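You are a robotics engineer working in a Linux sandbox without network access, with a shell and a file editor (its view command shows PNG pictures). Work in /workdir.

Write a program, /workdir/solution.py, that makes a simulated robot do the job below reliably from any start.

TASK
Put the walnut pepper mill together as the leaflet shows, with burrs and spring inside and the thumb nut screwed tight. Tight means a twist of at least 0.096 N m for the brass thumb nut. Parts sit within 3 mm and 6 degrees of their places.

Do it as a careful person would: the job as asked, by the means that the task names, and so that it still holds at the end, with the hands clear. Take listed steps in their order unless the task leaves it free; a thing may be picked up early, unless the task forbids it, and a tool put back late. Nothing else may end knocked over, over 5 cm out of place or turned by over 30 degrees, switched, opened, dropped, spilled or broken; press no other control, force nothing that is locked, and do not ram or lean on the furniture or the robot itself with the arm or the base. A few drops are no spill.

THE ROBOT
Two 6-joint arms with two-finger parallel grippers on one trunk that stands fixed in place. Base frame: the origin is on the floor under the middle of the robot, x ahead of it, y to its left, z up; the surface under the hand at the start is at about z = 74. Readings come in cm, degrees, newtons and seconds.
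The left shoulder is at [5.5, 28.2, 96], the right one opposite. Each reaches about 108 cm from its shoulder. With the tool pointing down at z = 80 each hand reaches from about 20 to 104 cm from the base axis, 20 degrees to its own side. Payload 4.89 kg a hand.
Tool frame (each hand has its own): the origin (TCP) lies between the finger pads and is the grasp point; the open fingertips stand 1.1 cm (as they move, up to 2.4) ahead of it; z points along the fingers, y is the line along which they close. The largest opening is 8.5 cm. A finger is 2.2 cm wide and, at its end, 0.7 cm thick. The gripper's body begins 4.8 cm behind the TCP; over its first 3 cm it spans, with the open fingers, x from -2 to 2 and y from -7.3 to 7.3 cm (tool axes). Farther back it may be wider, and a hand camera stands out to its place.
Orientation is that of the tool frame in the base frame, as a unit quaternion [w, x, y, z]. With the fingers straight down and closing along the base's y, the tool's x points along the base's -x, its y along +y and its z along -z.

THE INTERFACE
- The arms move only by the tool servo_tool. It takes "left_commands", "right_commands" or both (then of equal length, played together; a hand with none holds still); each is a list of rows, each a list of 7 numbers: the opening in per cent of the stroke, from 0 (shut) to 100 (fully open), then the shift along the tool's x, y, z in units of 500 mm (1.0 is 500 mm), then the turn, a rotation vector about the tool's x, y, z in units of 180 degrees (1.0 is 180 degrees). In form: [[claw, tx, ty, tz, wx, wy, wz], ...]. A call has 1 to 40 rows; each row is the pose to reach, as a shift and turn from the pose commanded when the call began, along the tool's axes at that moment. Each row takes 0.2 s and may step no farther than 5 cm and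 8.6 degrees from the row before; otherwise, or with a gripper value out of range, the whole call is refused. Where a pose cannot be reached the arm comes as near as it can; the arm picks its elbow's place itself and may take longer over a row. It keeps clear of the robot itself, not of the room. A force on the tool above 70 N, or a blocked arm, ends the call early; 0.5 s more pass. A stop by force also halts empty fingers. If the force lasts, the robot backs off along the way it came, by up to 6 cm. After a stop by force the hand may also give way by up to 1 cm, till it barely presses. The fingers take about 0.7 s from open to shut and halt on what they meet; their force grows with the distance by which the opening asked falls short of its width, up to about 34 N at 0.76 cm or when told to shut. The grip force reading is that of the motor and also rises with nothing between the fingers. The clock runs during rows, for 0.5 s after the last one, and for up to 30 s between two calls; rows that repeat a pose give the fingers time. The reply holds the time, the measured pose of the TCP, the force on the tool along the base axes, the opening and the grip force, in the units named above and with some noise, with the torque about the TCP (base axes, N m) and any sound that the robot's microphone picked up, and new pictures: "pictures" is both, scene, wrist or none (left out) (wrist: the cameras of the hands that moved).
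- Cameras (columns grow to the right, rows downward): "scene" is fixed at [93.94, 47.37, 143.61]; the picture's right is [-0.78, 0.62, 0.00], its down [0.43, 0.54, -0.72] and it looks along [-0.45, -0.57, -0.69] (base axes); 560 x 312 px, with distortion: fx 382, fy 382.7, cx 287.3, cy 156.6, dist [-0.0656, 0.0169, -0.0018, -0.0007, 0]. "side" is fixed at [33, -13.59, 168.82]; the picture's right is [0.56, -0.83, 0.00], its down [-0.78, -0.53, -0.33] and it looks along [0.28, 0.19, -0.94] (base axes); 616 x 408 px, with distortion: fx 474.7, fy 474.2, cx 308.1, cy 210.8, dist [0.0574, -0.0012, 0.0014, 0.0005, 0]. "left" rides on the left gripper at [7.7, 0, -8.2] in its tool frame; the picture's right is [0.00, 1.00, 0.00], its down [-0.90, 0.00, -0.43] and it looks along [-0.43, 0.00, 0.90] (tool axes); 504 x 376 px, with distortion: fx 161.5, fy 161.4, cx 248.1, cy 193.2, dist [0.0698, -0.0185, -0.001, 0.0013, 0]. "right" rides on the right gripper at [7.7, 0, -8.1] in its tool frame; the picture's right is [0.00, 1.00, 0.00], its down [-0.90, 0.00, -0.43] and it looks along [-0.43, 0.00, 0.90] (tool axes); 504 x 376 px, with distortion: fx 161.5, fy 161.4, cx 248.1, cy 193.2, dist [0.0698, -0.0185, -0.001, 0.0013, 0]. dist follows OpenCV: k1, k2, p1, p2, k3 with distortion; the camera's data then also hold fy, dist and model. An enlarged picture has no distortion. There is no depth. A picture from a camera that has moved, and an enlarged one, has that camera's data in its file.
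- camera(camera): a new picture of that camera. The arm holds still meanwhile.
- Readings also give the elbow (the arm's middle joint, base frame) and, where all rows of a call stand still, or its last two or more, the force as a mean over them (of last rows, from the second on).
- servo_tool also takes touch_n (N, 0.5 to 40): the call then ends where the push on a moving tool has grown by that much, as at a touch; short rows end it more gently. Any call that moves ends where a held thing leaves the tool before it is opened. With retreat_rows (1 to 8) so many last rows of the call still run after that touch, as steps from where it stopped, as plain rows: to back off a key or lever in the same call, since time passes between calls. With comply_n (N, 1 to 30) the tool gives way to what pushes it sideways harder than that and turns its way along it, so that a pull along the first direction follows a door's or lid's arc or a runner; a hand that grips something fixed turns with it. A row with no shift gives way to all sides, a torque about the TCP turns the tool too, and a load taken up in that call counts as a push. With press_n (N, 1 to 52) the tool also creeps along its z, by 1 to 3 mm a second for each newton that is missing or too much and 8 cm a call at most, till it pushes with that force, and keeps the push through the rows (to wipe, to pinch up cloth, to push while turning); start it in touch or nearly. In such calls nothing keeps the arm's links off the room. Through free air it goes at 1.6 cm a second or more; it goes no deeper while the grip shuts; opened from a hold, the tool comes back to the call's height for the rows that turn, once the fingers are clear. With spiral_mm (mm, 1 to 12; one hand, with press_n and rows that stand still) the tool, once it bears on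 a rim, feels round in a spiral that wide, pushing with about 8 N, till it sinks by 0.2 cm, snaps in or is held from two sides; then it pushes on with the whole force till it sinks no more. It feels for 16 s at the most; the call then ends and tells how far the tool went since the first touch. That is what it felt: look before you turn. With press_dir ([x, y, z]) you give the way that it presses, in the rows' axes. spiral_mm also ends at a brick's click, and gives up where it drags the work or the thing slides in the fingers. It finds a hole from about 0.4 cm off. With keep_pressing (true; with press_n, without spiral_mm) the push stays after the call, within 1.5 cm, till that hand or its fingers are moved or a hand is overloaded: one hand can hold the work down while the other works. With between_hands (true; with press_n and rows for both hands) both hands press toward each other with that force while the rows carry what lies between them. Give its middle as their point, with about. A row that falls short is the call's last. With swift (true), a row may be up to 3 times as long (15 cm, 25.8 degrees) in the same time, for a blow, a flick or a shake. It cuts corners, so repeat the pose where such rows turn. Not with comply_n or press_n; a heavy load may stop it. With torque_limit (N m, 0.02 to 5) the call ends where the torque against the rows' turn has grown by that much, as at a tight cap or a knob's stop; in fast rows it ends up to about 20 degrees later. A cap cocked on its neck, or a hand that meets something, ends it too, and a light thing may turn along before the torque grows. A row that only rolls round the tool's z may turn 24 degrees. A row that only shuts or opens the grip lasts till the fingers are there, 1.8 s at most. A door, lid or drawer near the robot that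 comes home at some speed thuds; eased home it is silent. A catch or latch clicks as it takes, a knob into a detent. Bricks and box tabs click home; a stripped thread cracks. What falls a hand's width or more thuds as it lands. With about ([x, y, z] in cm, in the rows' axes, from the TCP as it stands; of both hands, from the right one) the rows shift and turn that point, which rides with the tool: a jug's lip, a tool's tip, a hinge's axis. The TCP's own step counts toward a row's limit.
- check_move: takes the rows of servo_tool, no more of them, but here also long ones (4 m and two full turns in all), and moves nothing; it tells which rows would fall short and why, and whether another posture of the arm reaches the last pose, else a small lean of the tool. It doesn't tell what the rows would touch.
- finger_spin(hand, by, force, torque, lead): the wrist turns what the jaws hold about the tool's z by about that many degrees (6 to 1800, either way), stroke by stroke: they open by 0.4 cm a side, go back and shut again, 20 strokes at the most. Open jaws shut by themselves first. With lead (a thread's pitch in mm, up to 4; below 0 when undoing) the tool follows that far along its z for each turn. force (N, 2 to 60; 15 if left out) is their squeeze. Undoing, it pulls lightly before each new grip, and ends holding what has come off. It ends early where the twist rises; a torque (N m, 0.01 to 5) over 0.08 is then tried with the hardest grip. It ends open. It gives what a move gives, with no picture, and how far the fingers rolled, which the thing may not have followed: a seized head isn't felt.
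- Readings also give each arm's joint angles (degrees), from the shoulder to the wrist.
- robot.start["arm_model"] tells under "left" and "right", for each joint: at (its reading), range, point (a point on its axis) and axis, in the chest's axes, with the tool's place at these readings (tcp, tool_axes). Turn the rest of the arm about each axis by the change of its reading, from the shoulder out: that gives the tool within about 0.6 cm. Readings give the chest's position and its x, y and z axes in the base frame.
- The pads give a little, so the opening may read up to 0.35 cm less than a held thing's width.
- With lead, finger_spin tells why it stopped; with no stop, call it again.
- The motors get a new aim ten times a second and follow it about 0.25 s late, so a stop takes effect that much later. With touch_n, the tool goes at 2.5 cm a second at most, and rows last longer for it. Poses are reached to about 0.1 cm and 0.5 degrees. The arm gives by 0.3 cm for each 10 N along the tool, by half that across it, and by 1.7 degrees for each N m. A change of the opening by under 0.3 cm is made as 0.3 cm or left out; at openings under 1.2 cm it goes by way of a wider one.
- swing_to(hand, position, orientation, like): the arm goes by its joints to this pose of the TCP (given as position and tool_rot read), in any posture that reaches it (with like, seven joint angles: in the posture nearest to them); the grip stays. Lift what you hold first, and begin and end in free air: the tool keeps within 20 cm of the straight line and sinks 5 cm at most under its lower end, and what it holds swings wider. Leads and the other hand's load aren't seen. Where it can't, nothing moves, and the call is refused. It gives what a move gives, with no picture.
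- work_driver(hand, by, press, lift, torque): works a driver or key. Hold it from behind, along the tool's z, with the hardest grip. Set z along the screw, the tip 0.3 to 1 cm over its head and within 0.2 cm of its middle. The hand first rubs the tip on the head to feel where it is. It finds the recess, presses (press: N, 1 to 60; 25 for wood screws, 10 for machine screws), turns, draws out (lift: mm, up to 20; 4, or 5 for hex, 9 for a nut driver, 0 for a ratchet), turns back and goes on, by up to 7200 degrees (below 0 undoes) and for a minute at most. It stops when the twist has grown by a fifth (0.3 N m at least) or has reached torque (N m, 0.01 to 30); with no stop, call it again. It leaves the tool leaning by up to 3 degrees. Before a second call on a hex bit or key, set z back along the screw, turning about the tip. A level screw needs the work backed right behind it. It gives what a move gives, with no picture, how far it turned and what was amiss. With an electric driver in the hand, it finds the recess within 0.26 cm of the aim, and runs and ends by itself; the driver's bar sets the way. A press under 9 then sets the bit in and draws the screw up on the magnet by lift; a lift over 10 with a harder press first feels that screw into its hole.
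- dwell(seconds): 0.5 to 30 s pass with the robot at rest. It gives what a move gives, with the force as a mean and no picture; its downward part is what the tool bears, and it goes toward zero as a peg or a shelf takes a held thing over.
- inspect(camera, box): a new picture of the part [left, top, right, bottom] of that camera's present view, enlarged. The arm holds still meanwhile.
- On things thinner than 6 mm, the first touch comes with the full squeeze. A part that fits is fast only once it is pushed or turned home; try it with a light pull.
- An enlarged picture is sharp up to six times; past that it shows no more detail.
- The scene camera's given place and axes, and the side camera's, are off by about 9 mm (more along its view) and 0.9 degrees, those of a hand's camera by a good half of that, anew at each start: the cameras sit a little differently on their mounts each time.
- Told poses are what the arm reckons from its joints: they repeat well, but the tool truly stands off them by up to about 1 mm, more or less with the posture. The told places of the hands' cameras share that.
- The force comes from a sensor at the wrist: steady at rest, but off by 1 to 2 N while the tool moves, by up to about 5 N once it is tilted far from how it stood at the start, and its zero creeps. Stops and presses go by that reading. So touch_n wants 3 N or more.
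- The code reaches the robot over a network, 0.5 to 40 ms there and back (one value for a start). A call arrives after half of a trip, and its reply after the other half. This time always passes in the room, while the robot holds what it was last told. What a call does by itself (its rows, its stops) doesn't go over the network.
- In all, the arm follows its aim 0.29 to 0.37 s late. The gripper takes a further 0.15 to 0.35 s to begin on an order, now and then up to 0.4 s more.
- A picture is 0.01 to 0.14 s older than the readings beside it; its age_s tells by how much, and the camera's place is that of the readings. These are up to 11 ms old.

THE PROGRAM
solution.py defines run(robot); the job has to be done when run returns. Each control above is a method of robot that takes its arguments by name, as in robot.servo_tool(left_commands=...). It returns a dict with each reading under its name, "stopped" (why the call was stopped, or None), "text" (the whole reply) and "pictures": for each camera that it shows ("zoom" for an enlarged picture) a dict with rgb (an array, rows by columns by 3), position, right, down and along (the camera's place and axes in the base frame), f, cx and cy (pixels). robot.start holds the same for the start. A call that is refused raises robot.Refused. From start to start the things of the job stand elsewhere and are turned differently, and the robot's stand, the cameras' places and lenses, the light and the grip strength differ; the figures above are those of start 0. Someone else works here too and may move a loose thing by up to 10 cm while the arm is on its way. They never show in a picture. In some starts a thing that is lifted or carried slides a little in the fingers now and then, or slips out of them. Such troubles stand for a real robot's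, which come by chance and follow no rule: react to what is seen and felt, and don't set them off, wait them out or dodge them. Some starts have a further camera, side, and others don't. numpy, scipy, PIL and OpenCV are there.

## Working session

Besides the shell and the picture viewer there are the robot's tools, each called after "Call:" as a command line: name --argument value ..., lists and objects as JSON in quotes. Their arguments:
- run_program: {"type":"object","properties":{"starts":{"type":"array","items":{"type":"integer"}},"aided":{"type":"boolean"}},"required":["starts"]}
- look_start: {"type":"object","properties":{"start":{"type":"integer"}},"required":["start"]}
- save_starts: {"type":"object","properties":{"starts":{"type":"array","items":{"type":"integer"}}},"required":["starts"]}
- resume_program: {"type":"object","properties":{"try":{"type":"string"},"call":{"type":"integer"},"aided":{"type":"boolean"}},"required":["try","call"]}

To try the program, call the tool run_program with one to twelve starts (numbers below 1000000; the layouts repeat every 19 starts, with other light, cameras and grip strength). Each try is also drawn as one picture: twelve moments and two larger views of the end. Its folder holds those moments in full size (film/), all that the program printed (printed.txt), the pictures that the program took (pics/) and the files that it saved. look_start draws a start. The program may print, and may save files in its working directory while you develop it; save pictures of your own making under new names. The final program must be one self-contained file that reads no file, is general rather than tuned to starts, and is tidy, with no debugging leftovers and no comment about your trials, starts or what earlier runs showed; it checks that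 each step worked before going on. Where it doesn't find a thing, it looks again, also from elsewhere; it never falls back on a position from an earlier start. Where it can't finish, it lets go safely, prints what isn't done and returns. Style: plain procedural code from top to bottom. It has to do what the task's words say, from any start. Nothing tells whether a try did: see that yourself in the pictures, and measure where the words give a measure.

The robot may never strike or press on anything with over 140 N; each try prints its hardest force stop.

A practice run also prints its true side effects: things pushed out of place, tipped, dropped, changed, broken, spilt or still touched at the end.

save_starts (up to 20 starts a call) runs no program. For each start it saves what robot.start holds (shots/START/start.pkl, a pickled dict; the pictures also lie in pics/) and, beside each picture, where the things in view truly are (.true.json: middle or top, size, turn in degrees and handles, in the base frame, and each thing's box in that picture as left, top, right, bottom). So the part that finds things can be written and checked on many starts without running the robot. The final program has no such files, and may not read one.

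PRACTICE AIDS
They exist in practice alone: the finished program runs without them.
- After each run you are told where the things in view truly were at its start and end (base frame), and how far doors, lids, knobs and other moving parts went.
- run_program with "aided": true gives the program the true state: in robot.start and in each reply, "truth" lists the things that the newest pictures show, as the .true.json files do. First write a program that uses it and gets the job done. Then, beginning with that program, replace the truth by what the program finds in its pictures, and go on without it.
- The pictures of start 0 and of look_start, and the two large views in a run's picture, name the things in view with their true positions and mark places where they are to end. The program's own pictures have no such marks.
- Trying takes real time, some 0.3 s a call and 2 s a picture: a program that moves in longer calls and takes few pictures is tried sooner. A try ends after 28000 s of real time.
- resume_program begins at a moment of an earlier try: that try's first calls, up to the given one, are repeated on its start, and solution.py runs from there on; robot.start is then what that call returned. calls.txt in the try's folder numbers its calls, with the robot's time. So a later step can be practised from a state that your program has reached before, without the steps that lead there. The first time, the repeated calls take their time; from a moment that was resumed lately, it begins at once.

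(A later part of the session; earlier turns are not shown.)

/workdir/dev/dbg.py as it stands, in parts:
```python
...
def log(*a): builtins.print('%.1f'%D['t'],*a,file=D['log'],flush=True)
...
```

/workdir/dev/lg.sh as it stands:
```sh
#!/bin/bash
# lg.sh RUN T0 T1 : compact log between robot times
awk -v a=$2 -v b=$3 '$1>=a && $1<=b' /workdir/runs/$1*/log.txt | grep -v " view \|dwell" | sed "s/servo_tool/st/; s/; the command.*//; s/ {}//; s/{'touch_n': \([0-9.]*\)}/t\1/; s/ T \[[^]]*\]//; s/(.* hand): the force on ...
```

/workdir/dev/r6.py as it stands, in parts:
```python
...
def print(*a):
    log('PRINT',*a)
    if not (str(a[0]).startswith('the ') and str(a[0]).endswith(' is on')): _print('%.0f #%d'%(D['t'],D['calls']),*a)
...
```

```bash
cd /workdir/dev; cat dbg.py r6.py; ./lg.sh 029_start83 0 5000 170 | tail -120
```

```text
# ---- development tail
import pickle, time, traceback
np.set_printoptions(precision=2, suppress=True, linewidth=160)
NAMES={'mill foot':'foot','white cone burr':'cone','grey ring burr':'ring','steel spring':'spring','walnut barrel':'barrel','brass bearing disc':'disc','walnut mill head':'head','brass crank':'crank','brass thumb nut':'nut','grey plastic board':'board'}
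D=dict(truth={},n=0,t=0,log=open('log.txt','w'))
import builtins
def log(*a): builtins.print('%.1f'%D['t'],*a,file=D['log'],flush=True)
def note(r):
    for t in r.get('truth',[]) or []:
        if t['name'] in NAMES: D['truth'][NAMES[t['name']]]=t
    D['t']=r.get('time',D['t'])
_control=control
def control(cell,name,**a):
    if D['t']>3000: raise SystemError('time cap')
    r=_control(cell,name,**a); note(r); D['calls']=D.get('calls',0)+1
    if name=='inspect': D['pic']=r['pictures']['zoom']
    else:
        h=D['h']=a.get('hand') or ('left' if 'left_commands' in a else 'right' if 'right_commands' in a else D['h'])
        log('#%d'%D['calls'],name,h,len(a.get(h+'_commands',[])),{k:v for k,v in a.items() if 'commands' not in k},cell['arms'][h]['pose'][:3,3],'F',r[h+'_ft_force'],'T',r[h+'_wrist_torque'],'w',r[h+'_grip_width'],'j7',r[h+'_joint angles'][6],r['stopped'] or '',
            ' | '.join(l for l in r['text'].split('\n') if not l.startswith(('left_','right_','time:','chest')) and 'joints allow' not in l))
    return r
_snap=snap
def snap(cell,hand,box):
    v=_snap(cell,hand,box); D['n']+=1; v['id']=D['n']; p=D['pic']; a=cell['arms'][hand]
    if not D.get('nosave'): pickle.dump(dict(jpg=cv2.imencode('.png',p['rgb'])[1],pose=v['pose'],f=v['f'],c=v['centre'],blocks=v['blocks'],hand=hand,tool=a['pose'],lens=a['lens'],width=a['width'],load=a['load'],parts=dict(cell.get('parts',{})),done=list(cell.get('done',[])),board=cell.get('board'),truth=dict(D['truth'])),open('v%03d.pkl'%D['n'],'wb'))
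    log('#%d'%D['calls'],'view',D['n'],hand,np.round(box))
    return v
_settle=settle
def settle(pairs,*a,**k):
    pose,q=_settle(pairs,*a,**k)
    if not D.get('quiet'):
        nm=[n for n,m in MODELS.items() if m is pairs[0][0]]
        log('   fit',nm,[v.get('id') for _,v in pairs],'%.2f'%q,pose[:3,3],'z',pose[:3,2],'yaw %.1f'%heading_of(pose[:3,0]))
        D.setdefault('fits',[]).append((nm[0] if nm and nm[0]!='mill' else pairs[0][0]['solids'],[(v.get('id'),v['pose']) for _,v in pairs],pose,q)); pickle.dump(D['fits'],open('fits.pkl','wb'))
    return pose,q
def truth_pose(t):
    p=np.array(t['centre'],float); p[2]=t['foot_top_z'][0]
    if t['name']=='brass crank': p-=2.4*level(t['yaw'])
    return frame(p,turn([0,0,t['yaw']]))
def true_survey(cell):
    b=D['truth']['board']; cell['board']=frame(b['centre'][:2]+[b['foot_top_z'][1]],turn([0,0,b['yaw']+90]))
    cell['parts']={n:truth_pose(t) for n,t in D['truth'].items() if n!='board'}
def checkpoint(cell,tag):
    pickle.dump(({k:v for k,v in cell.items() if k not in('robot','reply')},D['truth']),open('ck_%s_%d.pkl'%(tag,D['calls']),'wb')); log('checkpoint',tag,D['calls'])
def tr(*names): return ' '.join('%s %s %s tilt %s yaw %s;'%(n,D['truth'][n]['centre'],D['truth'][n]['foot_top_z'],D['truth'][n]['tilt'],D['truth'][n]['yaw']) for n in names)
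def save_view(v,name,**more):
    pickle.dump(dict(jpg=cv2.imencode('.png',np.uint8(np.clip(v['rgb']+.5,0,255)))[1],pose=v['pose'],f=v['f'],c=v['centre'],blocks=v['blocks'],truth=dict(D['truth']),**more),open(name+'.pkl','wb'))
_print=print
def print(*a):
    log('PRINT',*a)
    if not (str(a[0]).startswith('the ') and str(a[0]).endswith(' is on')): _print('%.0f #%d'%(D['t'],D['calls']),*a)
_advance=advance
def advance(cell,name):
    checkpoint(cell,name); return _advance(cell,name)
_overview=overview
def overview(cell,hand,middle):
    D['nosave']=1
    try: v=_overview(cell,hand,middle)
    finally: D['nosave']=0
    save_view(v,'mos_%d'%D['calls'],board=cell['board'],covered=np.packbits(v['rgb'].sum(2)>0),arms=cell['arms']); return v
_guesses=guesses
def guesses(*a):
    D['quiet']=1; g=_guesses(*a); D['quiet']=0
    log('guesses',' '.join('%s %.0f %s t%.0f;'%(n,w,np.round(place(p,MODELS[n]['middle']),1),angle(p[:3,2],UP)) for w,n,p,v in g)); return g
_fit_resting=fit_resting
def fit_resting(cell,name,views,*a):
    q=D.get('quiet'); D['quiet']=1; p=_fit_resting(cell,name,views,*a); D['quiet']=q
    if not q:
        s=np.divide(*support([(MODELS[name],v) for v in views],p))
        log('   rest',name,[v['id'] for v in views],'%.2f'%s,p[:3,3],'z',p[:3,2],'yaw %.1f'%heading_of(p[:3,0]))
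        D.setdefault('fits',[]).append((name if name!='mill' else MODELS[name]['solids'],[(v.get('id'),v['pose']) for v in views],p,s))
    return p
def wrapped(fn):
    def f(cell,*a):
        r=fn(cell,*a); log('==',fn.__name__,[x for x in a if isinstance(x,(str,float))],'->',r if np.ndim(r)==0 else ''); return r
    return f
for _n in ('find_on_shaft','lowest_release','shift','calibrate','prove_twist','spin_nut','stands_well','thread','lower'): globals()[_n]=wrapped(globals()[_n])
_teeth=teeth_showing
def teeth_showing(*a):
    r=_teeth(*a); log('teeth',r); return r
925.4    rest nut [118, 119] 0.58 [ 62.46 -14.96  75.9 ] z [ 0.   -0.99  0.11] yaw -148.9
928.1 #380 st right 3 [ 62.63 -17.32  80.33] F [0.0, -1.0, -0.9] w 3.6 j7 78.9  
929.9 #381 st right 6 t6 [ 62.55 -17.26  77.78] F [-0.1, -1.3, -1.4] w 3.6 j7 79.0  
931.8 #382 st right 3 [ 62.55 -17.26  77.78] F [-0.2, -1.7, -1.7] w 1.96 j7 79.1  
933.4 #383 st right 5 [ 62.54 -17.27  80.28] F [0.3, -1.6, -2.2] w 1.96 j7 79.1  
933.4    fit ['nut'] [120] 0.59 [0.09 0.02 3.  ] z [-0.57 -0.02 -0.82] yaw -166.2
933.4    fit ['nut'] [120] 0.60 [0.08 0.03 3.01] z [-0.56 -0.03 -0.83] yaw -173.9
937.6 #385 st right 10 [ 62.51 -17.29  95.11] F [-0.1, -1.3, -2.4] w 1.96 j7 79.1  
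942.8 #386 st right 22 [ 65.11 -16.21  95.22] F [0.1, 1.1, 0.8] w 1.96 j7 12.5  
950.0 #387 st right 17 t10 [ 65.19 -16.18  79.3 ] F [-0.4, 0.8, 1.7] w 1.96 j7 12.6  
954.1 #388 st right 17 t3.5 [ 65.2  -16.2   77.82] F [-0.1, 0.6, 2.3] w 1.96 j7 12.5 stopped in row 17 TOUCH
955.8 #389 st right 3 [ 65.2  -16.2   77.82] F [-0.2, 0.6, 1.9] w 3.25 j7 12.5  
959.0 #390 st right 13 [ 65.17 -16.16  94.45] F [0.1, 1.2, 1.0] w 3.25 j7 12.6  
959.0 == shift ['nut'] -> None
959.0 checkpoint nut 390
959.0 == stands_well [] -> True
962.9 #391 st right 8 [ 66.71 -16.13  94.4 ] F [0.9, 0.3, 0.3] w 3.64 j7 -7.3  
962.9    rest nut [121] 0.88 [ 66.6  -16.21  75.2 ] z [-0.  0.  1.] yaw -11.4
965.4 #393 st right 1 [ 66.62 -16.19  94.38] F [0.8, 0.2, 0.3] w 3.64 j7 -7.3  
971.4 #394 st right 15 t10 [ 66.6  -16.13  81.37] F [0.4, 0.4, 0.5] w 3.64 j7 -7.2  
971.4    rest nut [121, 122] 0.77 [ 66.63 -16.21  75.22] z [-0.01 -0.    1.  ] yaw -0.8
974.1 #396 st right 3 [ 66.6  -16.13  80.32] F [0.8, 0.5, 0.6] w 3.64 j7 -7.7  
976.2 #397 st right 7 t6 [ 66.59 -16.19  77.86] F [0.5, -0.6, 0.1] w 3.64 j7 -7.8  
978.0 #398 st right 3 [ 66.6  -16.19  77.86] F [0.7, -0.7, 0.3] w 1.99 j7 -7.8  
979.7 #399 st right 5 [ 66.58 -16.18  80.33] F [0.4, 0.1, -0.1] w 1.99 j7 -7.8  
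979.7    fit ['nut'] [123] 0.65 [-0.04 -0.    2.68] z [ 0.  0. -1.] yaw -157.6
979.7    fit ['nut'] [123] 0.71 [-0.04 -0.    2.65] z [ 0.05  0.   -1.  ] yaw -160.5
982.8 #401 st right 10 [ 66.59 -16.2   94.68] F [1.0, 0.1, 0.0] w 1.99 j7 -7.8  
985.6 #402 st right 11 [ 46.01 -45.96 105.11] F [0.5, 0.3, -0.1] w 1.99 j7 -25.1  
989.7 #403 st left 17 [66.46  9.25 94.36] F [-1.0, 1.1, 1.9] w 8.5 j7 53.2  
997.0 #404 st left 18 t10 [66.41  9.23 78.06] F [-1.3, 1.1, 2.2] w 8.5 j7 53.3  
1001.3 #405 st left 18 t6 [63.7   1.7  77.31] F [-1.0, 0.9, 1.5] w 8.5 j7 63.6  
1003.1 #406 st left 3 [63.7   1.71 77.31] F [-0.9, 1.0, 1.8] w 6.23 j7 64.4  
1005.4 #407 st left 3 [63.72  1.71 77.33] F [-1.0, 1.2, 1.7] w 5.53 j7 64.0  
1010.1 #408 st right 15 [69.63 -1.12 94.65] F [1.2, -0.5, -0.3] w 1.99 j7 -14.3  
1011.6 #410 st right 4 [63.33  7.2  94.66] F [0.9, 0.0, -0.8] w 1.99 j7 -6.4  
1011.6    fit ['mill'] [124, 125] 0.44 [63.45  1.03 75.2 ] z [-0. -0.  1.] yaw -120.0
1011.6    fit ['nut'] [126] 0.61 [-0.07 -0.    2.76] z [ 0.01 -0.   -1.  ] yaw -158.6
1011.6    fit ['nut'] [126] 0.63 [-0.03  0.02  2.65] z [ 0.04 -0.01 -1.  ] yaw -159.6
1015.1 #413 st right 2 [63.5   1.12 94.74] F [0.4, -0.1, -0.3] w 1.99 j7 -10.2  
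1016.4 #414 st right 3 [63.43  1.14 93.14] F [0.2, -0.5, -0.3] w 1.99 j7 -10.1  
1017.6 #415 st right 3 [63.48  1.13 93.1 ] F [0.0, -0.1, 0.5] w 1.99 j7 -10.1  
1018.8 #416 st right 3 [63.49  1.02 93.07] F [0.8, 0.3, 0.0] w 1.99 j7 -10.2  
1020.1 #417 st right 3 [63.5   1.01 93.06] F [0.5, 0.1, 0.1] w 1.99 j7 -10.2  
1023.1 #418 st right 14 t4 [63.46  1.07 92.26] F [0.1, 0.3, 0.7] w 1.99 j7 -10.2 stopped in row 12 TOUCH
1023.1 == lower ['right', 13.95, 0.1] -> 14.334205202354426
1023.1 == thread ['right'] -> True
1031.3 #419 finger_spin right 0 {'hand': 'right', 'by': 150, 'force': 20, 'torque': 0.1824, 'lead': np.float64(0.8)} [63.5   1.12 92.22] F [0.6, -0.5, 0.6] w 3.11 j7 139.
1032.5 #420 st right 3 [63.5   1.12 92.22] F [0.6, -0.7, 0.9] w 3.11 j7 139.9  
1037.0 #421 st right 19 [63.54  1.1  92.43] F [0.8, 0.2, 0.5] w 3.11 j7 -0.3  
1038.0 #422 st right 2 [63.49  1.03 91.8 ] F [0.6, 0.3, 0.7] w 3.11 j7 -0.3  
1038.0 == spin_nut ['right'] -> False
1078.5 #423 finger_spin right 0 {'hand': 'right', 'by': 600, 'force': 20, 'torque': 0.1824, 'lead': np.float64(0.8)} [63.51  1.07 91.7 ] F [0.7, -0.4, 0.4] w 3.08 j7 59.8
1079.8 #424 st right 3 [63.51  1.07 91.7 ] F [0.6, -0.3, 0.3] w 3.08 j7 59.8  
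1082.2 #425 st right 9 [63.53  1.12 91.9 ] F [-0.2, -0.2, 0.3] w 3.08 j7 0.1  
1083.3 #426 st right 2 [63.54  1.12 91.72] F [-0.2, 0.1, 0.7] w 3.08 j7 0.3  
1083.3 == spin_nut ['right'] -> False
1123.7 #427 finger_spin right 0 {'hand': 'right', 'by': 600, 'force': 20, 'torque': 0.1824, 'lead': np.float64(0.8)} [63.47  1.09 91.66] F [0.7, 0.3, -0.1] w 2.9 j7 60.2 
1124.9 #428 st right 3 [63.47  1.09 91.66] F [0.5, 0.3, 0.0] w 2.9 j7 60.2  
1127.4 #429 st right 9 [63.4   1.12 91.85] F [0.4, -0.2, 0.1] w 2.9 j7 0.1  
1128.4 #430 st right 2 [63.41  1.11 91.75] F [0.4, -0.1, 0.2] w 2.9 j7 0.2  
1128.4 == spin_nut ['right'] -> False
1168.5 #431 finger_spin right 0 {'hand': 'right', 'by': 600, 'force': 20, 'torque': 0.1824, 'lead': np.float64(0.8)} [63.43  1.05 91.78] F [0.1, -0.5, 0.3] w 3.08 j7 60.3
1169.8 #432 st right 3 [63.43  1.05 91.78] F [0.1, -0.5, 0.3] w 3.08 j7 60.3  
1172.2 #433 st right 9 [63.37  1.08 91.95] F [0.8, 0.5, -0.1] w 3.08 j7 -0.1  
1173.3 #434 st right 2 [63.44  1.07 91.79] F [0.4, -0.3, 0.6] w 3.08 j7 0.0  
1173.3 == spin_nut ['right'] -> False
1200.6 #435 finger_spin right 0 {'hand': 'right', 'by': 600, 'force': 20, 'torque': 0.1824, 'lead': np.float64(0.8)} [63.47  1.08 91.71] F [0.1, 0.0, -0.3] w 3.04 j7 19.3
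1201.8 #436 st right 3 [63.47  1.08 91.71] F [0.1, 0.0, -0.2] w 3.04 j7 19.3  
1203.3 #437 st right 4 [63.45  1.08 91.92] F [0.1, -0.4, -0.3] w 3.04 j7 -0.2  
1204.3 #438 st right 2 [63.47  1.08 91.82] F [0.6, -0.8, -0.3] w 3.04 j7 -0.1  
1204.3 == spin_nut ['right'] -> True
1212.2 #445 st right 3 [63.46  1.09 91.82] F [0.3, -0.4, -0.2] w 1.99 j7 -0.1  
1213.2 #446 st right 2 [63.47  1.09 91.82] F [0.0, -0.1, 0.5] w 1.96 j7 1.3  
1217.4 #450 st right 2 [63.47  1.09 91.82] F [0.3, 0.1, -0.2] w 1.96 j7 2.9  
1221.6 #454 st right 2 [63.47  1.09 91.82] F [0.5, 0.2, 0.0] w 1.96 j7 4.4  
1225.7 #458 st right 2 [63.47  1.09 91.82] F [-0.2, -0.7, 0.0] w 1.96 j7 5.9  
1229.9 #462 st right 2 [63.47  1.09 91.82] F [-0.1, -0.3, 0.3] w 1.96 j7 7.3  
1234.0 #466 st right 2 [63.47  1.09 91.82] F [0.6, -0.2, 0.2] w 1.96 j7 8.8  
1238.2 #470 st right 2 [63.48  1.09 91.82] F [0.3, -0.4, 0.3] w 1.96 j7 10.3  
1242.3 #474 st right 2 [63.48  1.09 91.82] F [0.2, -0.3, 0.1] w 1.96 j7 11.7  
1246.5 #478 st right 2 [63.48  1.09 91.82] F [0.6, -0.3, 0.1] w 1.96 j7 13.3  
1250.7 #482 st right 2 [63.48  1.09 91.82] F [0.6, -0.5, -0.1] w 1.96 j7 14.8  
1254.8 #486 st right 2 [63.49  1.09 91.82] F [0.5, -0.3, 0.3] w 1.96 j7 16.2  
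1259.0 #490 st right 2 [63.49  1.09 91.81] F [0.3, -0.3, -0.3] w 1.96 j7 17.7  
1263.2 #494 st right 2 [63.49  1.09 91.81] F [-0.1, -0.4, 0.1] w 1.96 j7 19.1  
1267.3 #498 st right 2 [63.49  1.09 91.82] F [0.3, -0.3, -0.3] w 1.96 j7 20.4  
1271.5 #502 st right 2 [63.49  1.08 91.81] F [0.3, -0.6, 0.1] w 1.96 j7 22.0  
1275.6 #506 st right 2 [63.49  1.08 91.81] F [1.0, -1.1, 0.6] w 1.96 j7 23.6  
1279.8 #510 st right 2 [63.49  1.08 91.81] F [0.6, -0.1, 0.3] w 1.96 j7 24.9  
1283.9 #514 st right 2 [63.49  1.08 91.81] F [0.2, -0.1, 0.2] w 1.96 j7 26.5  
1288.1 #518 st right 2 [63.49  1.08 91.81] F [0.6, -0.5, -0.2] w 1.96 j7 27.8  
1292.2 #522 st right 2 [63.5   1.08 91.81] F [1.3, -0.4, -0.2] w 1.96 j7 29.6  
1296.4 #526 st right 2 [63.5   1.08 91.81] F [1.1, -0.4, 0.0] w 1.96 j7 30.9  
1300.6 #530 st right 2 [63.5   1.07 91.81] F [0.6, -0.2, -0.2] w 1.96 j7 32.5  
1304.7 #534 st right 2 [63.5   1.07 91.81] F [0.4, -0.5, 0.2] w 1.99 j7 33.9  
1308.9 #538 st right 2 [63.5   1.07 91.81] F [-0.1, -0.4, 0.0] w 1.99 j7 35.4  
1313.0 #542 st right 2 [63.5   1.07 91.81] F [0.0, -0.4, 0.1] w 1.99 j7 37.2  
1317.2 #546 st right 2 [63.5   1.07 91.81] F [-0.4, -0.1, -0.1] w 1.99 j7 38.6  
1321.3 #550 st right 2 [63.51  1.05 91.81] F [0.5, -0.1, 0.4] w 1.99 j7 39.9  
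1326.1 #554 st right 3 [63.51  1.06 91.81] F [0.1, 0.1, 0.3] w 3.01 j7 40.3  
1326.1 == prove_twist ['right'] -> 0.16999999999999998
1326.1 PRINT the nut stands a twist of 0.17 N m
1327.7 #555 st right 3 [63.51  1.06 91.81] F [0.1, 0.1, 0.1] w 4.2 j7 40.3  
1329.0 #556 st right 3 [63.5   1.04 94.43] F [0.5, -0.2, -0.3] w 4.2 j7 40.3  
1332.7 #557 st right 15 [ 46.13 -46.03 105.18] F [0.4, 0.2, -0.1] w 4.2 j7 -25.6  
1334.5 #558 st left 3 [63.72  1.72 77.32] F [-1.0, 0.8, 2.5] w 8.5 j7 64.0  
1337.2 #559 st left 10 [66.51  9.18 78.14] F [-1.6, 0.5, 2.8] w 8.5 j7 53.6  
1340.0 #560 st left 11 [66.48  9.23 94.42] F [-1.1, 1.0, 2.7] w 8.5 j7 53.7  
1344.2 #561 st left 17 [ 45.95  45.96 105.22] F [-0.2, -0.9, 0.4] w 8.5 j7 -25.0  
1345.8 #562 st right 3 [ 46.15 -46.01 105.19] F [0.8, 0.2, 0.2] w 1.5 j7 -25.4  
1349.1 #563 st right 12 [ 64.23 -10.79 105.15] F [-0.2, 0.0, 0.1] w 1.5 j7 16.2  
1352.0 #565 st right 7 [ 64.21  12.78 105.28] F [0.2, -0.1, 0.0] w 1.5 j7 33.3  
1352.0    fit [] [127, 128] 0.69 [63.68  1.07 75.16] z [-0.02 -0.    1.  ] yaw -119.7
1352.0    fit [] [127, 128] 0.69 [63.68  1.07 75.16] z [-0.02 -0.    1.  ] yaw -119.7
1352.0    fit ['mill'] [127, 128] 0.50 [63.45  1.05 75.11] z [-0.01 -0.    1.  ] yaw -119.3
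1352.0 == find_on_shaft ['right', 'nut'] -> -0.010155583222191567
1352.0 PRINT the nut is on
1359.1 #567 st right 18 [ 46.16 -46.11 105.25] F [0.4, 0.0, 0.4] w 1.5 j7 -25.5  
1359.1 PRINT the mill is put together
```

```bash
cd /workdir/dev; awk '$1>=1200 && $1<=1327' /workdir/runs/029_start83/log.txt | grep dwell | sed 's/.* T \[\([^]]*\)\].*/\1/' | awk -F, '{printf "%s ",$3} END {print ""}'; grep -h "finger_spin" /workdir/runs/029_start83/log.txt | tail -1 | cut -c1-600; cat /workdir/runs/029_start83/printed.txt; ls /workdir/runs/029_start83 | grep -v "^v\|^ck\|^mos"
```

```text
 -0.01  0.0  -0.01  0.0  -0.01  -0.01  0.02  0.01  0.0  0.01  -0.01  -0.01  0.02  0.01  0.02  0.02  0.02  0.02  0.03  0.02  0.02  0.03  0.03  0.01  0.03  0.03  0.03  0.0  -0.01  -0.01  0.0  -0.02  -0.03  0.0  0.0  -0.02  0.05  0.02  0.0  0.11  0.08  0.08  0.09  0.1  0.11  0.12  0.13  0.12  0.13  0.12  0.12  0.13  0.11  0.15  0.16  0.1  0.16  0.17  0.19  0.13  0.18  0.15  0.14  0.15  0.13  0.16  0.13  0.12  0.12  0.13  0.11  0.1  0.11  0.11  0.11  0.15  0.12  0.12  0.13  0.12  0.1  0.08  0.08  0.07  0.09  0.07  0.06 
1200.6 #435 finger_spin right 0 {'hand': 'right', 'by': 600, 'force': 20, 'torque': 0.1824, 'lead': np.float64(0.8)} [63.47  1.08 91.71] F [0.1, 0.0, -0.3] T [0.0, 0.03, -0.01] w 3.04 j7 19.3 the twist at the wrist rose to the torque asked for fingers rolled: 256.0 | strokes: 4 | stopped: the twist at the wrist rose to the torque asked for
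613 #273 the nut has slipped out of the fingers
699 #306 the nut is not where it was seen
1326 #554 the nut stands a twist of 0.17 N m
1359 #567 the mill is put together
calls.txt
film
film.png
fits.pkl
log.txt
pics
printed.txt
solution.py
```

```bash
cd /workdir/dev; ./lg.sh 029_start83 570 925 150 | grep -v "fit " | cut -c1-170 | head -130
```

```text
574.8 #260 st left 18 t10 [73.68 13.27 78.11] F [-1.4, 0.4, 2.1] w 8.5 j7 110.4  
579.0 #261 st left 18 t6 [75.72  5.57 77.35] F [-1.4, 0.8, 1.8] w 8.5 j7 122.5  
580.7 #262 st left 3 [75.71  5.57 77.35] F [-1.2, 0.8, 1.9] w 6.19 j7 122.5  
582.3 #263 st left 3 [75.73  5.58 77.36] F [-1.3, 0.9, 2.1] w 5.56 j7 122.5  
586.5 #264 st right 16 [70.1   1.98 94.81] F [0.5, 0.3, -0.1] w 1.96 j7 121.6  
588.1 #266 st right 4 [80.71  0.59 94.73] F [0.3, 0.0, -0.1] w 1.96 j7 117.8  
590.5 #269 st right 1 [80.7   0.59 94.95] F [0.9, 0.1, 0.3] w 1.96 j7 117.8  
591.5 #270 st right 2 [75.88  5.03 95.01] F [0.6, 0.0, -0.6] w 1.96 j7 122.4  
592.8 #271 st right 3 [75.89  5.03 93.48] F [0.6, 0.0, 0.0] w 1.96 j7 122.3  
595.7 #272 st right 14 t4 [75.85  5.07 92.75] F [0.7, 0.3, 0.7] w 1.96 j7 122.4 stopped in row 12 TOUCH
595.7 == lower ['right', 13.95, 0.1] -> 14.497542481699298
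595.7 == thread ['right'] -> True
612.6 #273 finger_spin right 0 {'hand': 'right', 'by': 150, 'force': 20, 'torque': 0.1824, 'lead': np.float64(0.8)} [75.79  5.02 92.42] F [0.3, 0.0, 0
612.6 PRINT the nut has slipped out of the fingers
613.9 #274 st right 3 [75.79  5.01 94.45] F [0.9, 0.2, -0.5] w 0.0 j7 32.3  
618.1 #275 st right 18 [ 45.98 -46.03 105.11] F [0.7, 0.1, 0.5] w 0.0 j7 -25.6  
619.8 #276 st left 3 [75.72  5.59 77.37] F [-1.3, 0.9, 1.6] w 8.5 j7 122.5  
622.4 #277 st left 10 [73.69 13.27 78.08] F [-1.3, 0.6, 2.0] w 8.5 j7 110.5  heard: thud
625.5 #278 st left 12 [73.68 13.33 94.  ] F [-1.1, 0.5, 1.8] w 8.5 j7 110.3  
627.5 #279 st left 3 [73.68 13.33 93.99] F [-1.2, 0.4, 1.8] w 1.47 j7 110.3  
629.0 #280 st left 4 [68.48  3.77 94.1 ] F [-1.3, 0.6, 1.8] w 1.47 j7 125.8  
630.7 #282 st left 5 [83.24  7.76 93.97] F [-1.2, 0.8, 2.1] w 1.47 j7 119.0  
630.7 == find_on_shaft ['left', 'nut'] -> None
633.1 #284 st left 1 [83.23  7.77 94.44] F [-1.6, 0.5, 1.4] w 1.47 j7 119.3  
638.0 #285 st left 21 [ 63.26   3.93 107.27] F [-0.3, -0.5, -0.3] w 8.5 j7 22.4  
638.0 guesses mill 24 [76.8  3.5 82.8] t0; mill 24 [77.1  5.5 82.8] t0; mill 24 [76.2  6.  82.8] t0; mill 24 [76.   6.  82.8] t0; mill 23 [76.4  6.  8
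672.1 #292 st left 14 [ 45.95  46.1  105.02] F [0.1, -0.9, -0.2] w 8.5 j7 -25.4  
674.5 #293 st right 8 [ 63.24 -28.18 107.12] F [0.1, -0.1, -0.6] w 8.47 j7 0.4  
674.5 guesses 
674.5 checkpoint nut 299
674.5 == stands_well [] -> True
681.0 #300 st right 8 [ 45.98 -46.01 105.13] F [0.1, 0.1, 0.2] w 8.47 j7 -25.4  
685.5 #301 st left 19 [76.86 14.05 94.48] F [-0.4, -0.2, -0.2] w 3.64 j7 -106.3  
685.5    rest nut [95] 0.47 [77.16 14.06 75.2 ] z [ 0. -0.  1.] yaw -0.0
691.7 #303 st left 21 [77.08 14.15 94.45] F [-0.1, -0.3, 0.1] w 3.64 j7 28.3  
692.8 #304 st left 2 [77.17 14.06 94.46] F [-0.4, -0.5, -0.2] w 3.64 j7 41.4  
698.9 #305 st left 15 t10 [77.15 14.05 81.37] F [-0.2, -0.3, -0.2] w 3.64 j7 41.3  
698.9    rest nut [95, 96] 0.29 [77.11 13.91 75.2 ] z [-0.  0.  1.] yaw 0.6
698.9 PRINT the nut is not where it was seen
702.9 #307 st left 10 [77.16 14.13 94.38] F [0.1, -0.5, -0.7] w 3.64 j7 41.3  
706.6 #308 st left 14 [ 45.93  46.04 104.97] F [0.0, -0.4, -0.4] w 3.64 j7 -25.4  
708.6 #309 st right 3 [ 45.99 -45.98 105.15] F [0.0, 0.4, 0.5] w 1.47 j7 -25.3  
712.3 #310 st right 15 [70.13 -0.85 96.04] F [0.2, -0.6, 0.3] w 1.47 j7 92.3  
714.0 #312 st right 5 [83.76 -4.53 96.07] F [0.5, -0.2, 0.4] w 1.47 j7 86.9  
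714.0 == find_on_shaft ['right', 'nut'] -> None
719.5 #314 st right 17 [ 45.89 -46.01 105.15] F [-0.1, 0.2, 0.5] w 1.47 j7 -25.4  
723.0 #315 st left 14 [ 63.27   3.84 107.25] F [-0.2, -0.6, -0.3] w 8.47 j7 22.6  
723.0 guesses mill 23 [75.5  6.  82.8] t0; mill 23 [77.2  5.5 82.8] t0; mill 22 [75.   3.7 82.8] t0; mill 23 [76.2  3.3 82.8] t0; mill 23 [75.8  3.3 8
757.1 #322 st left 14 [ 45.95  46.1  105.06] F [-0.2, -0.8, -0.2] w 8.47 j7 -25.6  
759.5 #323 st right 8 [ 63.3  -28.19 107.17] F [-0.3, 0.2, -0.6] w 8.47 j7 0.4  
759.5 guesses 
759.5 checkpoint nut 329
759.5 == stands_well [] -> True
766.0 #330 st right 8 [ 45.96 -46.04 105.14] F [0.2, 0.1, 0.1] w 8.47 j7 -25.3  
770.5 #331 st left 19 [76.89 14.05 94.52] F [-0.7, -0.7, -0.4] w 3.6 j7 -106.2  
770.5    rest nut [111] 0.50 [77.11 14.08 75.2 ] z [ 0. -0.  1.] yaw -0.0
776.9 #333 st left 21 [77.1  14.17 94.52] F [0.0, -0.7, -0.5] w 3.6 j7 28.4  
778.0 #334 st left 2 [77.13 14.14 94.48] F [-0.2, -0.9, -0.3] w 3.6 j7 41.3  
784.1 #335 st left 15 t10 [77.06 14.07 81.35] F [-0.4, -0.7, -0.1] w 3.6 j7 41.4  
784.1    rest nut [111, 112] 0.55 [77.19 13.04 76.42] z [-0.06  0.95 -0.29] yaw 3.5
784.1 == shift ['nut'] -> None
784.1 checkpoint nut 336
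784.1 == stands_well [] -> True
789.8 #337 st left 9 [77.11 14.14 94.35] F [-0.4, -0.8, -0.9] w 3.6 j7 41.3  
794.2 #338 st left 18 [75.52  5.6  94.46] F [-0.8, 0.5, 2.1] w 7.21 j7 134.9  
795.2 #339 st left 2 t10 [75.55  5.6  94.03] F [-0.8, 0.5, 2.0] w 7.21 j7 134.9  
795.2    rest mill [113] 0.58 [76.17  4.62 75.25] z [-0. -0.  1.] yaw -68.0
803.5 #341 st left 1 [75.81  5.44 94.03] F [-1.1, 0.3, 2.2] w 7.21 j7 134.3  
809.6 #342 st left 15 t10 [75.79  5.39 80.86] F [-0.9, 0.6, 2.2] w 7.21 j7 134.4  
809.6    rest mill [113, 114] 0.53 [76.16  4.59 75.23] z [-0.01  0.01  1.  ] yaw -67.6
827.3 #344 st left 3 [75.7   5.43 79.84] F [-1.2, 0.1, 1.9] w 7.21 j7 134.3  
829.4 #345 st left 7 t6 [75.7   5.42 77.35] F [-1.4, 0.5, 1.9] w 7.21 j7 134.3  
831.6 #346 st left 3 [75.74  5.4  77.36] F [-1.2, 0.4, 1.7] w 5.6 j7 134.3  
833.3 #347 st left 5 [75.75  5.46 79.83] F [-1.4, 0.6, -3.9] w 5.6 j7 134.3  
840.7 #349 st left 9 [63.95  1.8  79.89] F [-1.0, 1.1, -4.0] w 5.6 j7 49.6  
841.9 #350 st left 3 t10 [63.95  1.77 78.91] F [-1.0, 0.7, -3.4] w 5.6 j7 49.6  
846.0 #351 st left 17 t3.5 [63.96  1.76 77.38] F [-1.3, 1.4, -3.5] w 5.6 j7 49.6  
847.6 #352 st left 3 [63.96  1.76 77.37] F [-1.3, 0.8, 1.7] w 6.83 j7 49.6  
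850.9 #353 st left 13 [63.97  1.84 94.09] F [-1.4, 0.6, 1.2] w 6.83 j7 49.6  
850.9 == shift ['nut'] -> None
850.9 checkpoint nut 353
850.9 == stands_well [] -> True
853.9 #354 st left 1 [63.95  1.88 94.52] F [-1.3, 1.2, 1.4] w 6.83 j7 49.6  
858.6 #355 st left 20 [76.55 13.96 94.53] F [-0.5, -0.7, -0.1] w 3.71 j7 12.3  
858.6    rest nut [116] 0.69 [77.13 13.04 76.44] z [-0.06  0.96 -0.28] yaw 3.5
861.1 #357 st left 1 [76.54 13.95 94.5 ] F [-0.4, -0.8, -0.2] w 3.71 j7 12.4  
867.3 #358 st left 15 t10 [76.49 13.95 81.33] F [-0.3, -0.9, -0.2] w 3.71 j7 12.4  
867.3    rest nut [116, 117] 0.66 [77.14 13.02 76.47] z [-0.1   0.96 -0.24] yaw 5.9
869.9 #360 st left 3 [76.47 13.73 80.32] F [-0.3, -1.0, -0.3] w 3.71 j7 14.6  
871.8 #361 st left 6 t6 [76.52 13.81 77.83] F [-0.2, -1.0, -0.1] w 3.71 j7 14.6  
873.6 #362 st left 3 [76.51 13.79 77.93] F [-0.2, -1.6, 2.3] w 1.93 j7 14.6  
875.3 #363 st left 5 [76.48 13.83 80.32] F [-0.4, -0.7, -0.9] w 1.93 j7 14.6  
878.4 #364 st left 10 [76.46 13.88 94.82] F [-0.2, -0.5, -0.8] w 1.93 j7 14.5  
883.7 #365 st left 23 [65.57 -7.66 95.06] F [0.1, -0.2, -1.2] w 1.93 j7 -89.8  
886.1 #366 st left 9 [ 61.33 -16.16  95.09] F [-0.2, 0.0, 0.3] w 1.93 j7 -146.8  
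893.4 #367 st left 18 t10 [ 61.35 -16.28  78.83] F [-0.2, -0.3, 0.1] w 1.93 j7 -146.6  
897.2 #368 st left 17 t3.5 [ 61.33 -16.25  77.55] F [0.3, -0.6, 1.0] w 1.93 j7 -146.7 stopped in row 16 TOUCH
899.0 #369 st left 3 [ 61.33 -16.25  77.55] F [-0.3, -0.2, 0.6] w 3.33 j7 -146.7  
902.3 #370 st left 13 [ 61.26 -16.23  94.17] F [-0.1, -0.5, 0.0] w 3.33 j7 -146.7  
902.3 == shift ['nut'] -> None
902.3 checkpoint nut 370
902.3 == stands_well [] -> True
904.4 #371 st left 1 [ 61.28 -16.22  94.36] F [-0.4, -0.5, 0.2] w 3.33 j7 -146.7  
909.5 #372 st left 22 [ 50.02  29.41 102.28] F [-0.2, -0.7, -0.5] w 3.33 j7 -42.9  
911.7 #373 st left 8 [ 45.92  46.03 105.11] F [0.0, -1.1, -0.2] w 3.33 j7 -25.3  
915.6 #374 st right 16 [ 63.31 -17.74  94.49] F [-0.5, -1.6, -1.9] w 3.6 j7 52.1  
916.6 #375 st right 2 t10 [ 63.28 -17.75  94.19] F [-0.6, -1.8, -1.7] w 3.6 j7 52.1  
916.6    rest nut [118] 0.51 [ 62.31 -14.98  76.16] z [ 0.14 -0.99  0.03] yaw -164.8
919.3 #377 st right 2 [ 62.7  -17.54  94.23] F [-0.3, -1.3, -1.7] w 3.6 j7 64.4  
```

```bash
cd /workdir/dev; awk '$1>=560 && $1<=614' /workdir/runs/029_start83/log.txt | cut -c1-420; for r in /workdir/runs/029_start* /workdir/runs/028_start*; do echo $r $(grep "== lower .*13.95" $r/log.txt | awk '{printf "%.2f ",$NF}') $(grep -m1 finger_spin $r/log.txt | sed 's/.*j7//' | cut -c1-100); done
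```

```text
562.6 #258 servo_tool right 14 {} [ 45.84 -45.94 105.2 ] F [0.7, 0.2, 0.1] T [-0.04, 0.1, -0.01] w 1.96 j7 -25.1  
567.5 #259 servo_tool left 21 {} [73.66 13.29 94.47] F [-1.3, 0.9, 2.0] T [0.1, -0.06, 0.13] w 8.5 j7 110.3  
574.8 #260 servo_tool left 18 {'touch_n': 10} [73.68 13.27 78.11] F [-1.4, 0.4, 2.1] T [0.17, -0.07, 0.21] w 8.5 j7 110.4  
579.0 #261 servo_tool left 18 {'touch_n': 6} [75.72  5.57 77.35] F [-1.4, 0.8, 1.8] T [0.1, -0.09, 0.18] w 8.5 j7 122.5  
580.7 #262 servo_tool left 3 {} [75.71  5.57 77.35] F [-1.2, 0.8, 1.9] T [0.14, -0.06, 0.17] w 6.19 j7 122.5  
582.3 #263 servo_tool left 3 {} [75.73  5.58 77.36] F [-1.3, 0.9, 2.1] T [0.12, -0.07, 0.22] w 5.56 j7 122.5  
586.5 #264 servo_tool right 16 {} [70.1   1.98 94.81] F [0.5, 0.3, -0.1] T [-0.06, 0.06, -0.01] w 1.96 j7 121.6  
586.5 #265 view 78 right [247. 114. 331. 177.]
588.1 #266 servo_tool right 4 {} [80.71  0.59 94.73] F [0.3, 0.0, -0.1] T [-0.01, 0.04, -0.01] w 1.96 j7 117.8  
588.1 #267 view 79 right [168. 114. 252. 177.]
588.1    fit ['mill'] [78, 79] 0.41 [75.82  4.77 75.25] z [ 0. -0.  1.] yaw -67.4
588.1 #268 view 80 right [205. 190. 289. 253.]
588.1    fit ['nut'] [80] 0.51 [-0.26  0.    3.01] z [ 0.01 -0.   -1.  ] yaw 179.6
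588.1    fit ['nut'] [80] 0.57 [-0.26  0.01  2.99] z [ 0.04 -0.01 -1.  ] yaw 178.6
590.5 #269 servo_tool right 1 {} [80.7   0.59 94.95] F [0.9, 0.1, 0.3] T [-0.01, 0.13, 0.0] w 1.96 j7 117.8  
591.5 #270 servo_tool right 2 {} [75.88  5.03 95.01] F [0.6, 0.0, -0.6] T [0.01, 0.09, 0.0] w 1.96 j7 122.4  
592.8 #271 servo_tool right 3 {} [75.89  5.03 93.48] F [0.6, 0.0, 0.0] T [0.0, 0.09, 0.0] w 1.96 j7 122.3  
595.7 #272 servo_tool right 14 {'touch_n': 4} [75.85  5.07 92.75] F [0.7, 0.3, 0.7] T [-0.05, 0.1, 0.01] w 1.96 j7 122.4 stopped in row 12 (right hand): the force on the tool changed by as much as was asked; the commanded pose now lies on the row's line, as far along as the tool got stopped in row 12 (right hand): the force on the tool changed by as much as was asked; the commanded pose now lies on the row's line, as
595.7 == lower ['right', 13.95, 0.1] -> 14.497542481699298
595.7 == thread ['right'] -> True
612.6 #273 finger_spin right 0 {'hand': 'right', 'by': 150, 'force': 20, 'torque': 0.1824, 'lead': np.float64(0.8)} [75.79  5.02 92.42] F [0.3, 0.0, 0.2] T [0.0, 0.05, 0.01] w 0.0 j7 32.3 the grip shut on nothing fingers rolled: 30.0 | strokes: 1 | stopped: the grip shut on nothing
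612.6 PRINT the nut has slipped out of the fingers
613.9 #274 servo_tool right 3 {} [75.79  5.01 94.45] F [0.9, 0.2, -0.5] T [-0.03, 0.14, 0.0] w 0.0 j7 32.3  
/workdir/runs/029_start119 14.33 45.8 hardest press of base, trunk or arm so far: 34 N | fingers rolled: 150.0 | strokes: 3
/workdir/runs/029_start77 14.37 -42.5 fingers rolled: 150.0 | strokes: 3
/workdir/runs/029_start78 14.19 -147.7 fingers rolled: 150.0 | strokes: 2
/workdir/runs/029_start79 14.42 151.5 fingers rolled: 150.0 | strokes: 2
/workdir/runs/029_start80 14.24 -150.8 fingers rolled: 150.0 | strokes: 2
/workdir/runs/029_start83 14.50 14.33 32.3 the grip shut on nothing fingers rolled: 30.0 | strokes: 1 | stopped: the grip shut on nothing
/workdir/runs/029_start84 14.39 -47.6 fingers rolled: 150.0 | strokes: 3
/workdir/runs/029_start85 14.37 155.4 fingers rolled: 150.0 | strokes: 2
/workdir/runs/029_start86 14.39 130.2 fingers rolled: 150.0 | strokes: 2
/workdir/runs/029_start87 14.43 147.4 fingers rolled: 150.0 | strokes: 2
/workdir/runs/029_start89 14.35 152.6 fingers rolled: 150.0 | strokes: 2
/workdir/runs/029_start94 14.32 -145.7 fingers rolled: 150.0 | strokes: 2
/workdir/runs/028_start100 14.47 -148.8 fingers rolled: 150.0 | strokes: 2
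/workdir/runs/028_start62 14.27 131.3 fingers rolled: 150.0 | strokes: 2
/workdir/runs/028_start67 14.36 128.1 fingers rolled: 150.0 | strokes: 2
/workdir/runs/028_start68 14.44 -72.9 fingers rolled: 150.0 | strokes: 2
/workdir/runs/028_start69 14.46 154.6 fingers rolled: 150.0 | strokes: 2
/workdir/runs/028_start70 14.18 -32.7 fingers rolled: 150.0 | strokes: 2
/workdir/runs/028_start71 14.40 129.9 fingers rolled: 150.0 | strokes: 2
/workdir/runs/028_start72 14.21 37.4 fingers rolled: 150.0 | strokes: 3
/workdir/runs/028_start73 14.22 154.4 fingers rolled: 150.0 | strokes: 2
/workdir/runs/028_start74 14.50 -129.3 fingers rolled: 150.0 | strokes: 2
/workdir/runs/028_start75 14.32 -143.7 fingers rolled: 150.0 | strokes: 2
/workdir/runs/028_start76 14.49 149.9 fingers rolled: 150.0 | strokes: 2
```

```bash
cd /workdir/dev; for r in /workdir/runs/029_start* /workdir/runs/028_start*; do python - $r <<'E'
import sys,re
L=open(sys.argv[1]+'/log.txt').read().split('\n')
for i,l in enumerate(L):
    if 'finger_spin' in l and "'by': 150" in l:
        p=[x for x in L[:i] if ' j7 ' in x][-1]; f=[x for x in L[:i] if "fit ['nut']" in x][-2:]
        j=lambda s:re.search(r' j7 (\S+)',s).group(1)
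        print(sys.argv[1][-11:],l.split()[3],j(p),'->',j(l),'dt %.1f'%(float(l.split()[0])-float(p.split()[0])),l.split('fingers rolled')[1][:30],[re.search(r'(\d\.\d\d \[[^]]*\]) z',x).group(1) for x in f])
E
done
```

```text
29_start119 right 16.0 -> 45.8 dt 16.9 : 150.0 | strokes: 3 ['0.56 [-0.06 -0.02  2.68]', '0.56 [-0.06 -0.02  2.68]']
029_start77 left -12.7 -> -42.5 dt 16.8 : 150.0 | strokes: 3 ['0.59 [-0.09 -0.    2.76]', '0.62 [-0.11 -0.01  2.76]']
029_start78 left 2.4 -> -147.7 dt 8.4 : 150.0 | strokes: 2 ['0.49 [-0.18 -0.01  3.01]', '0.49 [-0.04  0.01  2.73]']
029_start79 right 1.7 -> 151.5 dt 8.4 : 150.0 | strokes: 2 ['0.56 [-0.04 -0.    2.63]', '0.62 [-0.04 -0.    2.59]']
029_start80 left -0.9 -> -150.8 dt 8.2 : 150.0 | strokes: 2 ['0.49 [-0.15 -0.    2.82]', '0.51 [-0.17 -0.01  2.82]']
029_start83 right 122.4 -> 32.3 dt 16.9 : 30.0 | strokes: 1 | stopped: ['0.51 [-0.26  0.    3.01]', '0.57 [-0.26  0.01  2.99]']
029_start83 right -10.2 -> 139.9 dt 8.2 : 150.0 | strokes: 2 ['0.61 [-0.07 -0.    2.76]', '0.63 [-0.03  0.02  2.65]']
029_start84 left -17.6 -> -47.6 dt 16.2 : 150.0 | strokes: 3 ['0.54 [-0.1   0.    2.59]', '0.61 [-0.1   0.02  2.55]']
029_start85 right 5.2 -> 155.4 dt 8.4 : 150.0 | strokes: 2 ['0.60 [-0.03 -0.02  2.63]', '0.61 [-0.04 -0.03  2.63]']
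029_start86 right -19.9 -> 130.2 dt 8.3 : 150.0 | strokes: 2 ['0.53 [-0.13  0.    2.69]', '0.56 [-0.14  0.03  2.65]']
029_start87 right -2.5 -> 147.4 dt 8.2 : 150.0 | strokes: 2 ['0.54 [-0.03  0.    2.75]', '0.59 [-0.03 -0.    2.73]']
029_start89 right 2.4 -> 152.6 dt 8.1 : 150.0 | strokes: 2 ['0.60 [0.01 0.   2.64]', '0.64 [0.   0.   2.62]']
029_start94 left 4.6 -> -145.7 dt 8.3 : 150.0 | strokes: 2 ['0.56 [-0.38  0.01  3.12]', '0.57 [-0.41  0.02  3.11]']
28_start100 left 1.0 -> -148.8 dt 8.4 : 150.0 | strokes: 2 ['0.52 [-0.01 -0.    2.67]', '0.52 [-0.02  0.    2.68]']
028_start62 right -18.6 -> 131.3 dt 8.2 : 150.0 | strokes: 2 ['0.59 [-0.13  0.01  2.76]', '0.61 [-0.14  0.    2.75]']
028_start67 right -22.2 -> 128.1 dt 8.1 : 150.0 | strokes: 2 ['0.56 [-0.1  -0.01  2.77]', '0.62 [-0.12 -0.02  2.76]']
028_start68 left 77.1 -> -72.9 dt 8.2 : 150.0 | strokes: 2 ['0.57 [0.29 0.01 3.31]', '0.59 [ 0.3  -0.02  3.28]']
028_start68 left -32.4 -> -62.6 dt 16.6 : 150.0 | strokes: 3 ['0.57 [0.29 0.01 3.31]', '0.59 [ 0.3  -0.02  3.28]']
028_start69 right 4.5 -> 154.6 dt 8.4 : 150.0 | strokes: 2 ['0.57 [-0.11  0.01  2.89]', '0.64 [-0.01 -0.01  2.7 ]']
028_start70 left 117.1 -> -32.7 dt 8.3 : 150.0 | strokes: 2 ['0.55 [-0.16  0.06  2.83]', '0.61 [-0.02  0.02  2.61]']
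028_start71 right -20.4 -> 129.9 dt 8.2 : 150.0 | strokes: 2 ['0.65 [-0.05  0.    2.64]', '0.68 [-0.07  0.01  2.63]']
028_start72 right 7.8 -> 37.4 dt 16.6 : 150.0 | strokes: 3 ['0.57 [-0.15 -0.01  2.78]', '0.61 [-0.17 -0.02  2.78]']
028_start73 right 4.8 -> 154.4 dt 8.3 : 150.0 | strokes: 2 ['0.55 [-0.2  -0.01  2.93]', '0.58 [-0.21 -0.    2.91]']
028_start74 left 20.9 -> -129.3 dt 8.5 : 150.0 | strokes: 2 ['0.60 [-0.05  0.    2.56]', '0.62 [-0.06  0.01  2.56]']
028_start75 left 6.4 -> -143.7 dt 8.3 : 150.0 | strokes: 2 ['0.62 [-0.22  0.    3.01]', '0.61 [-0.23  0.01  3.01]']
028_start76 right -0.2 -> 149.9 dt 8.4 : 150.0 | strokes: 2 ['0.53 [-0.01 -0.    2.71]', '0.59 [-0.   -0.    2.66]']
```

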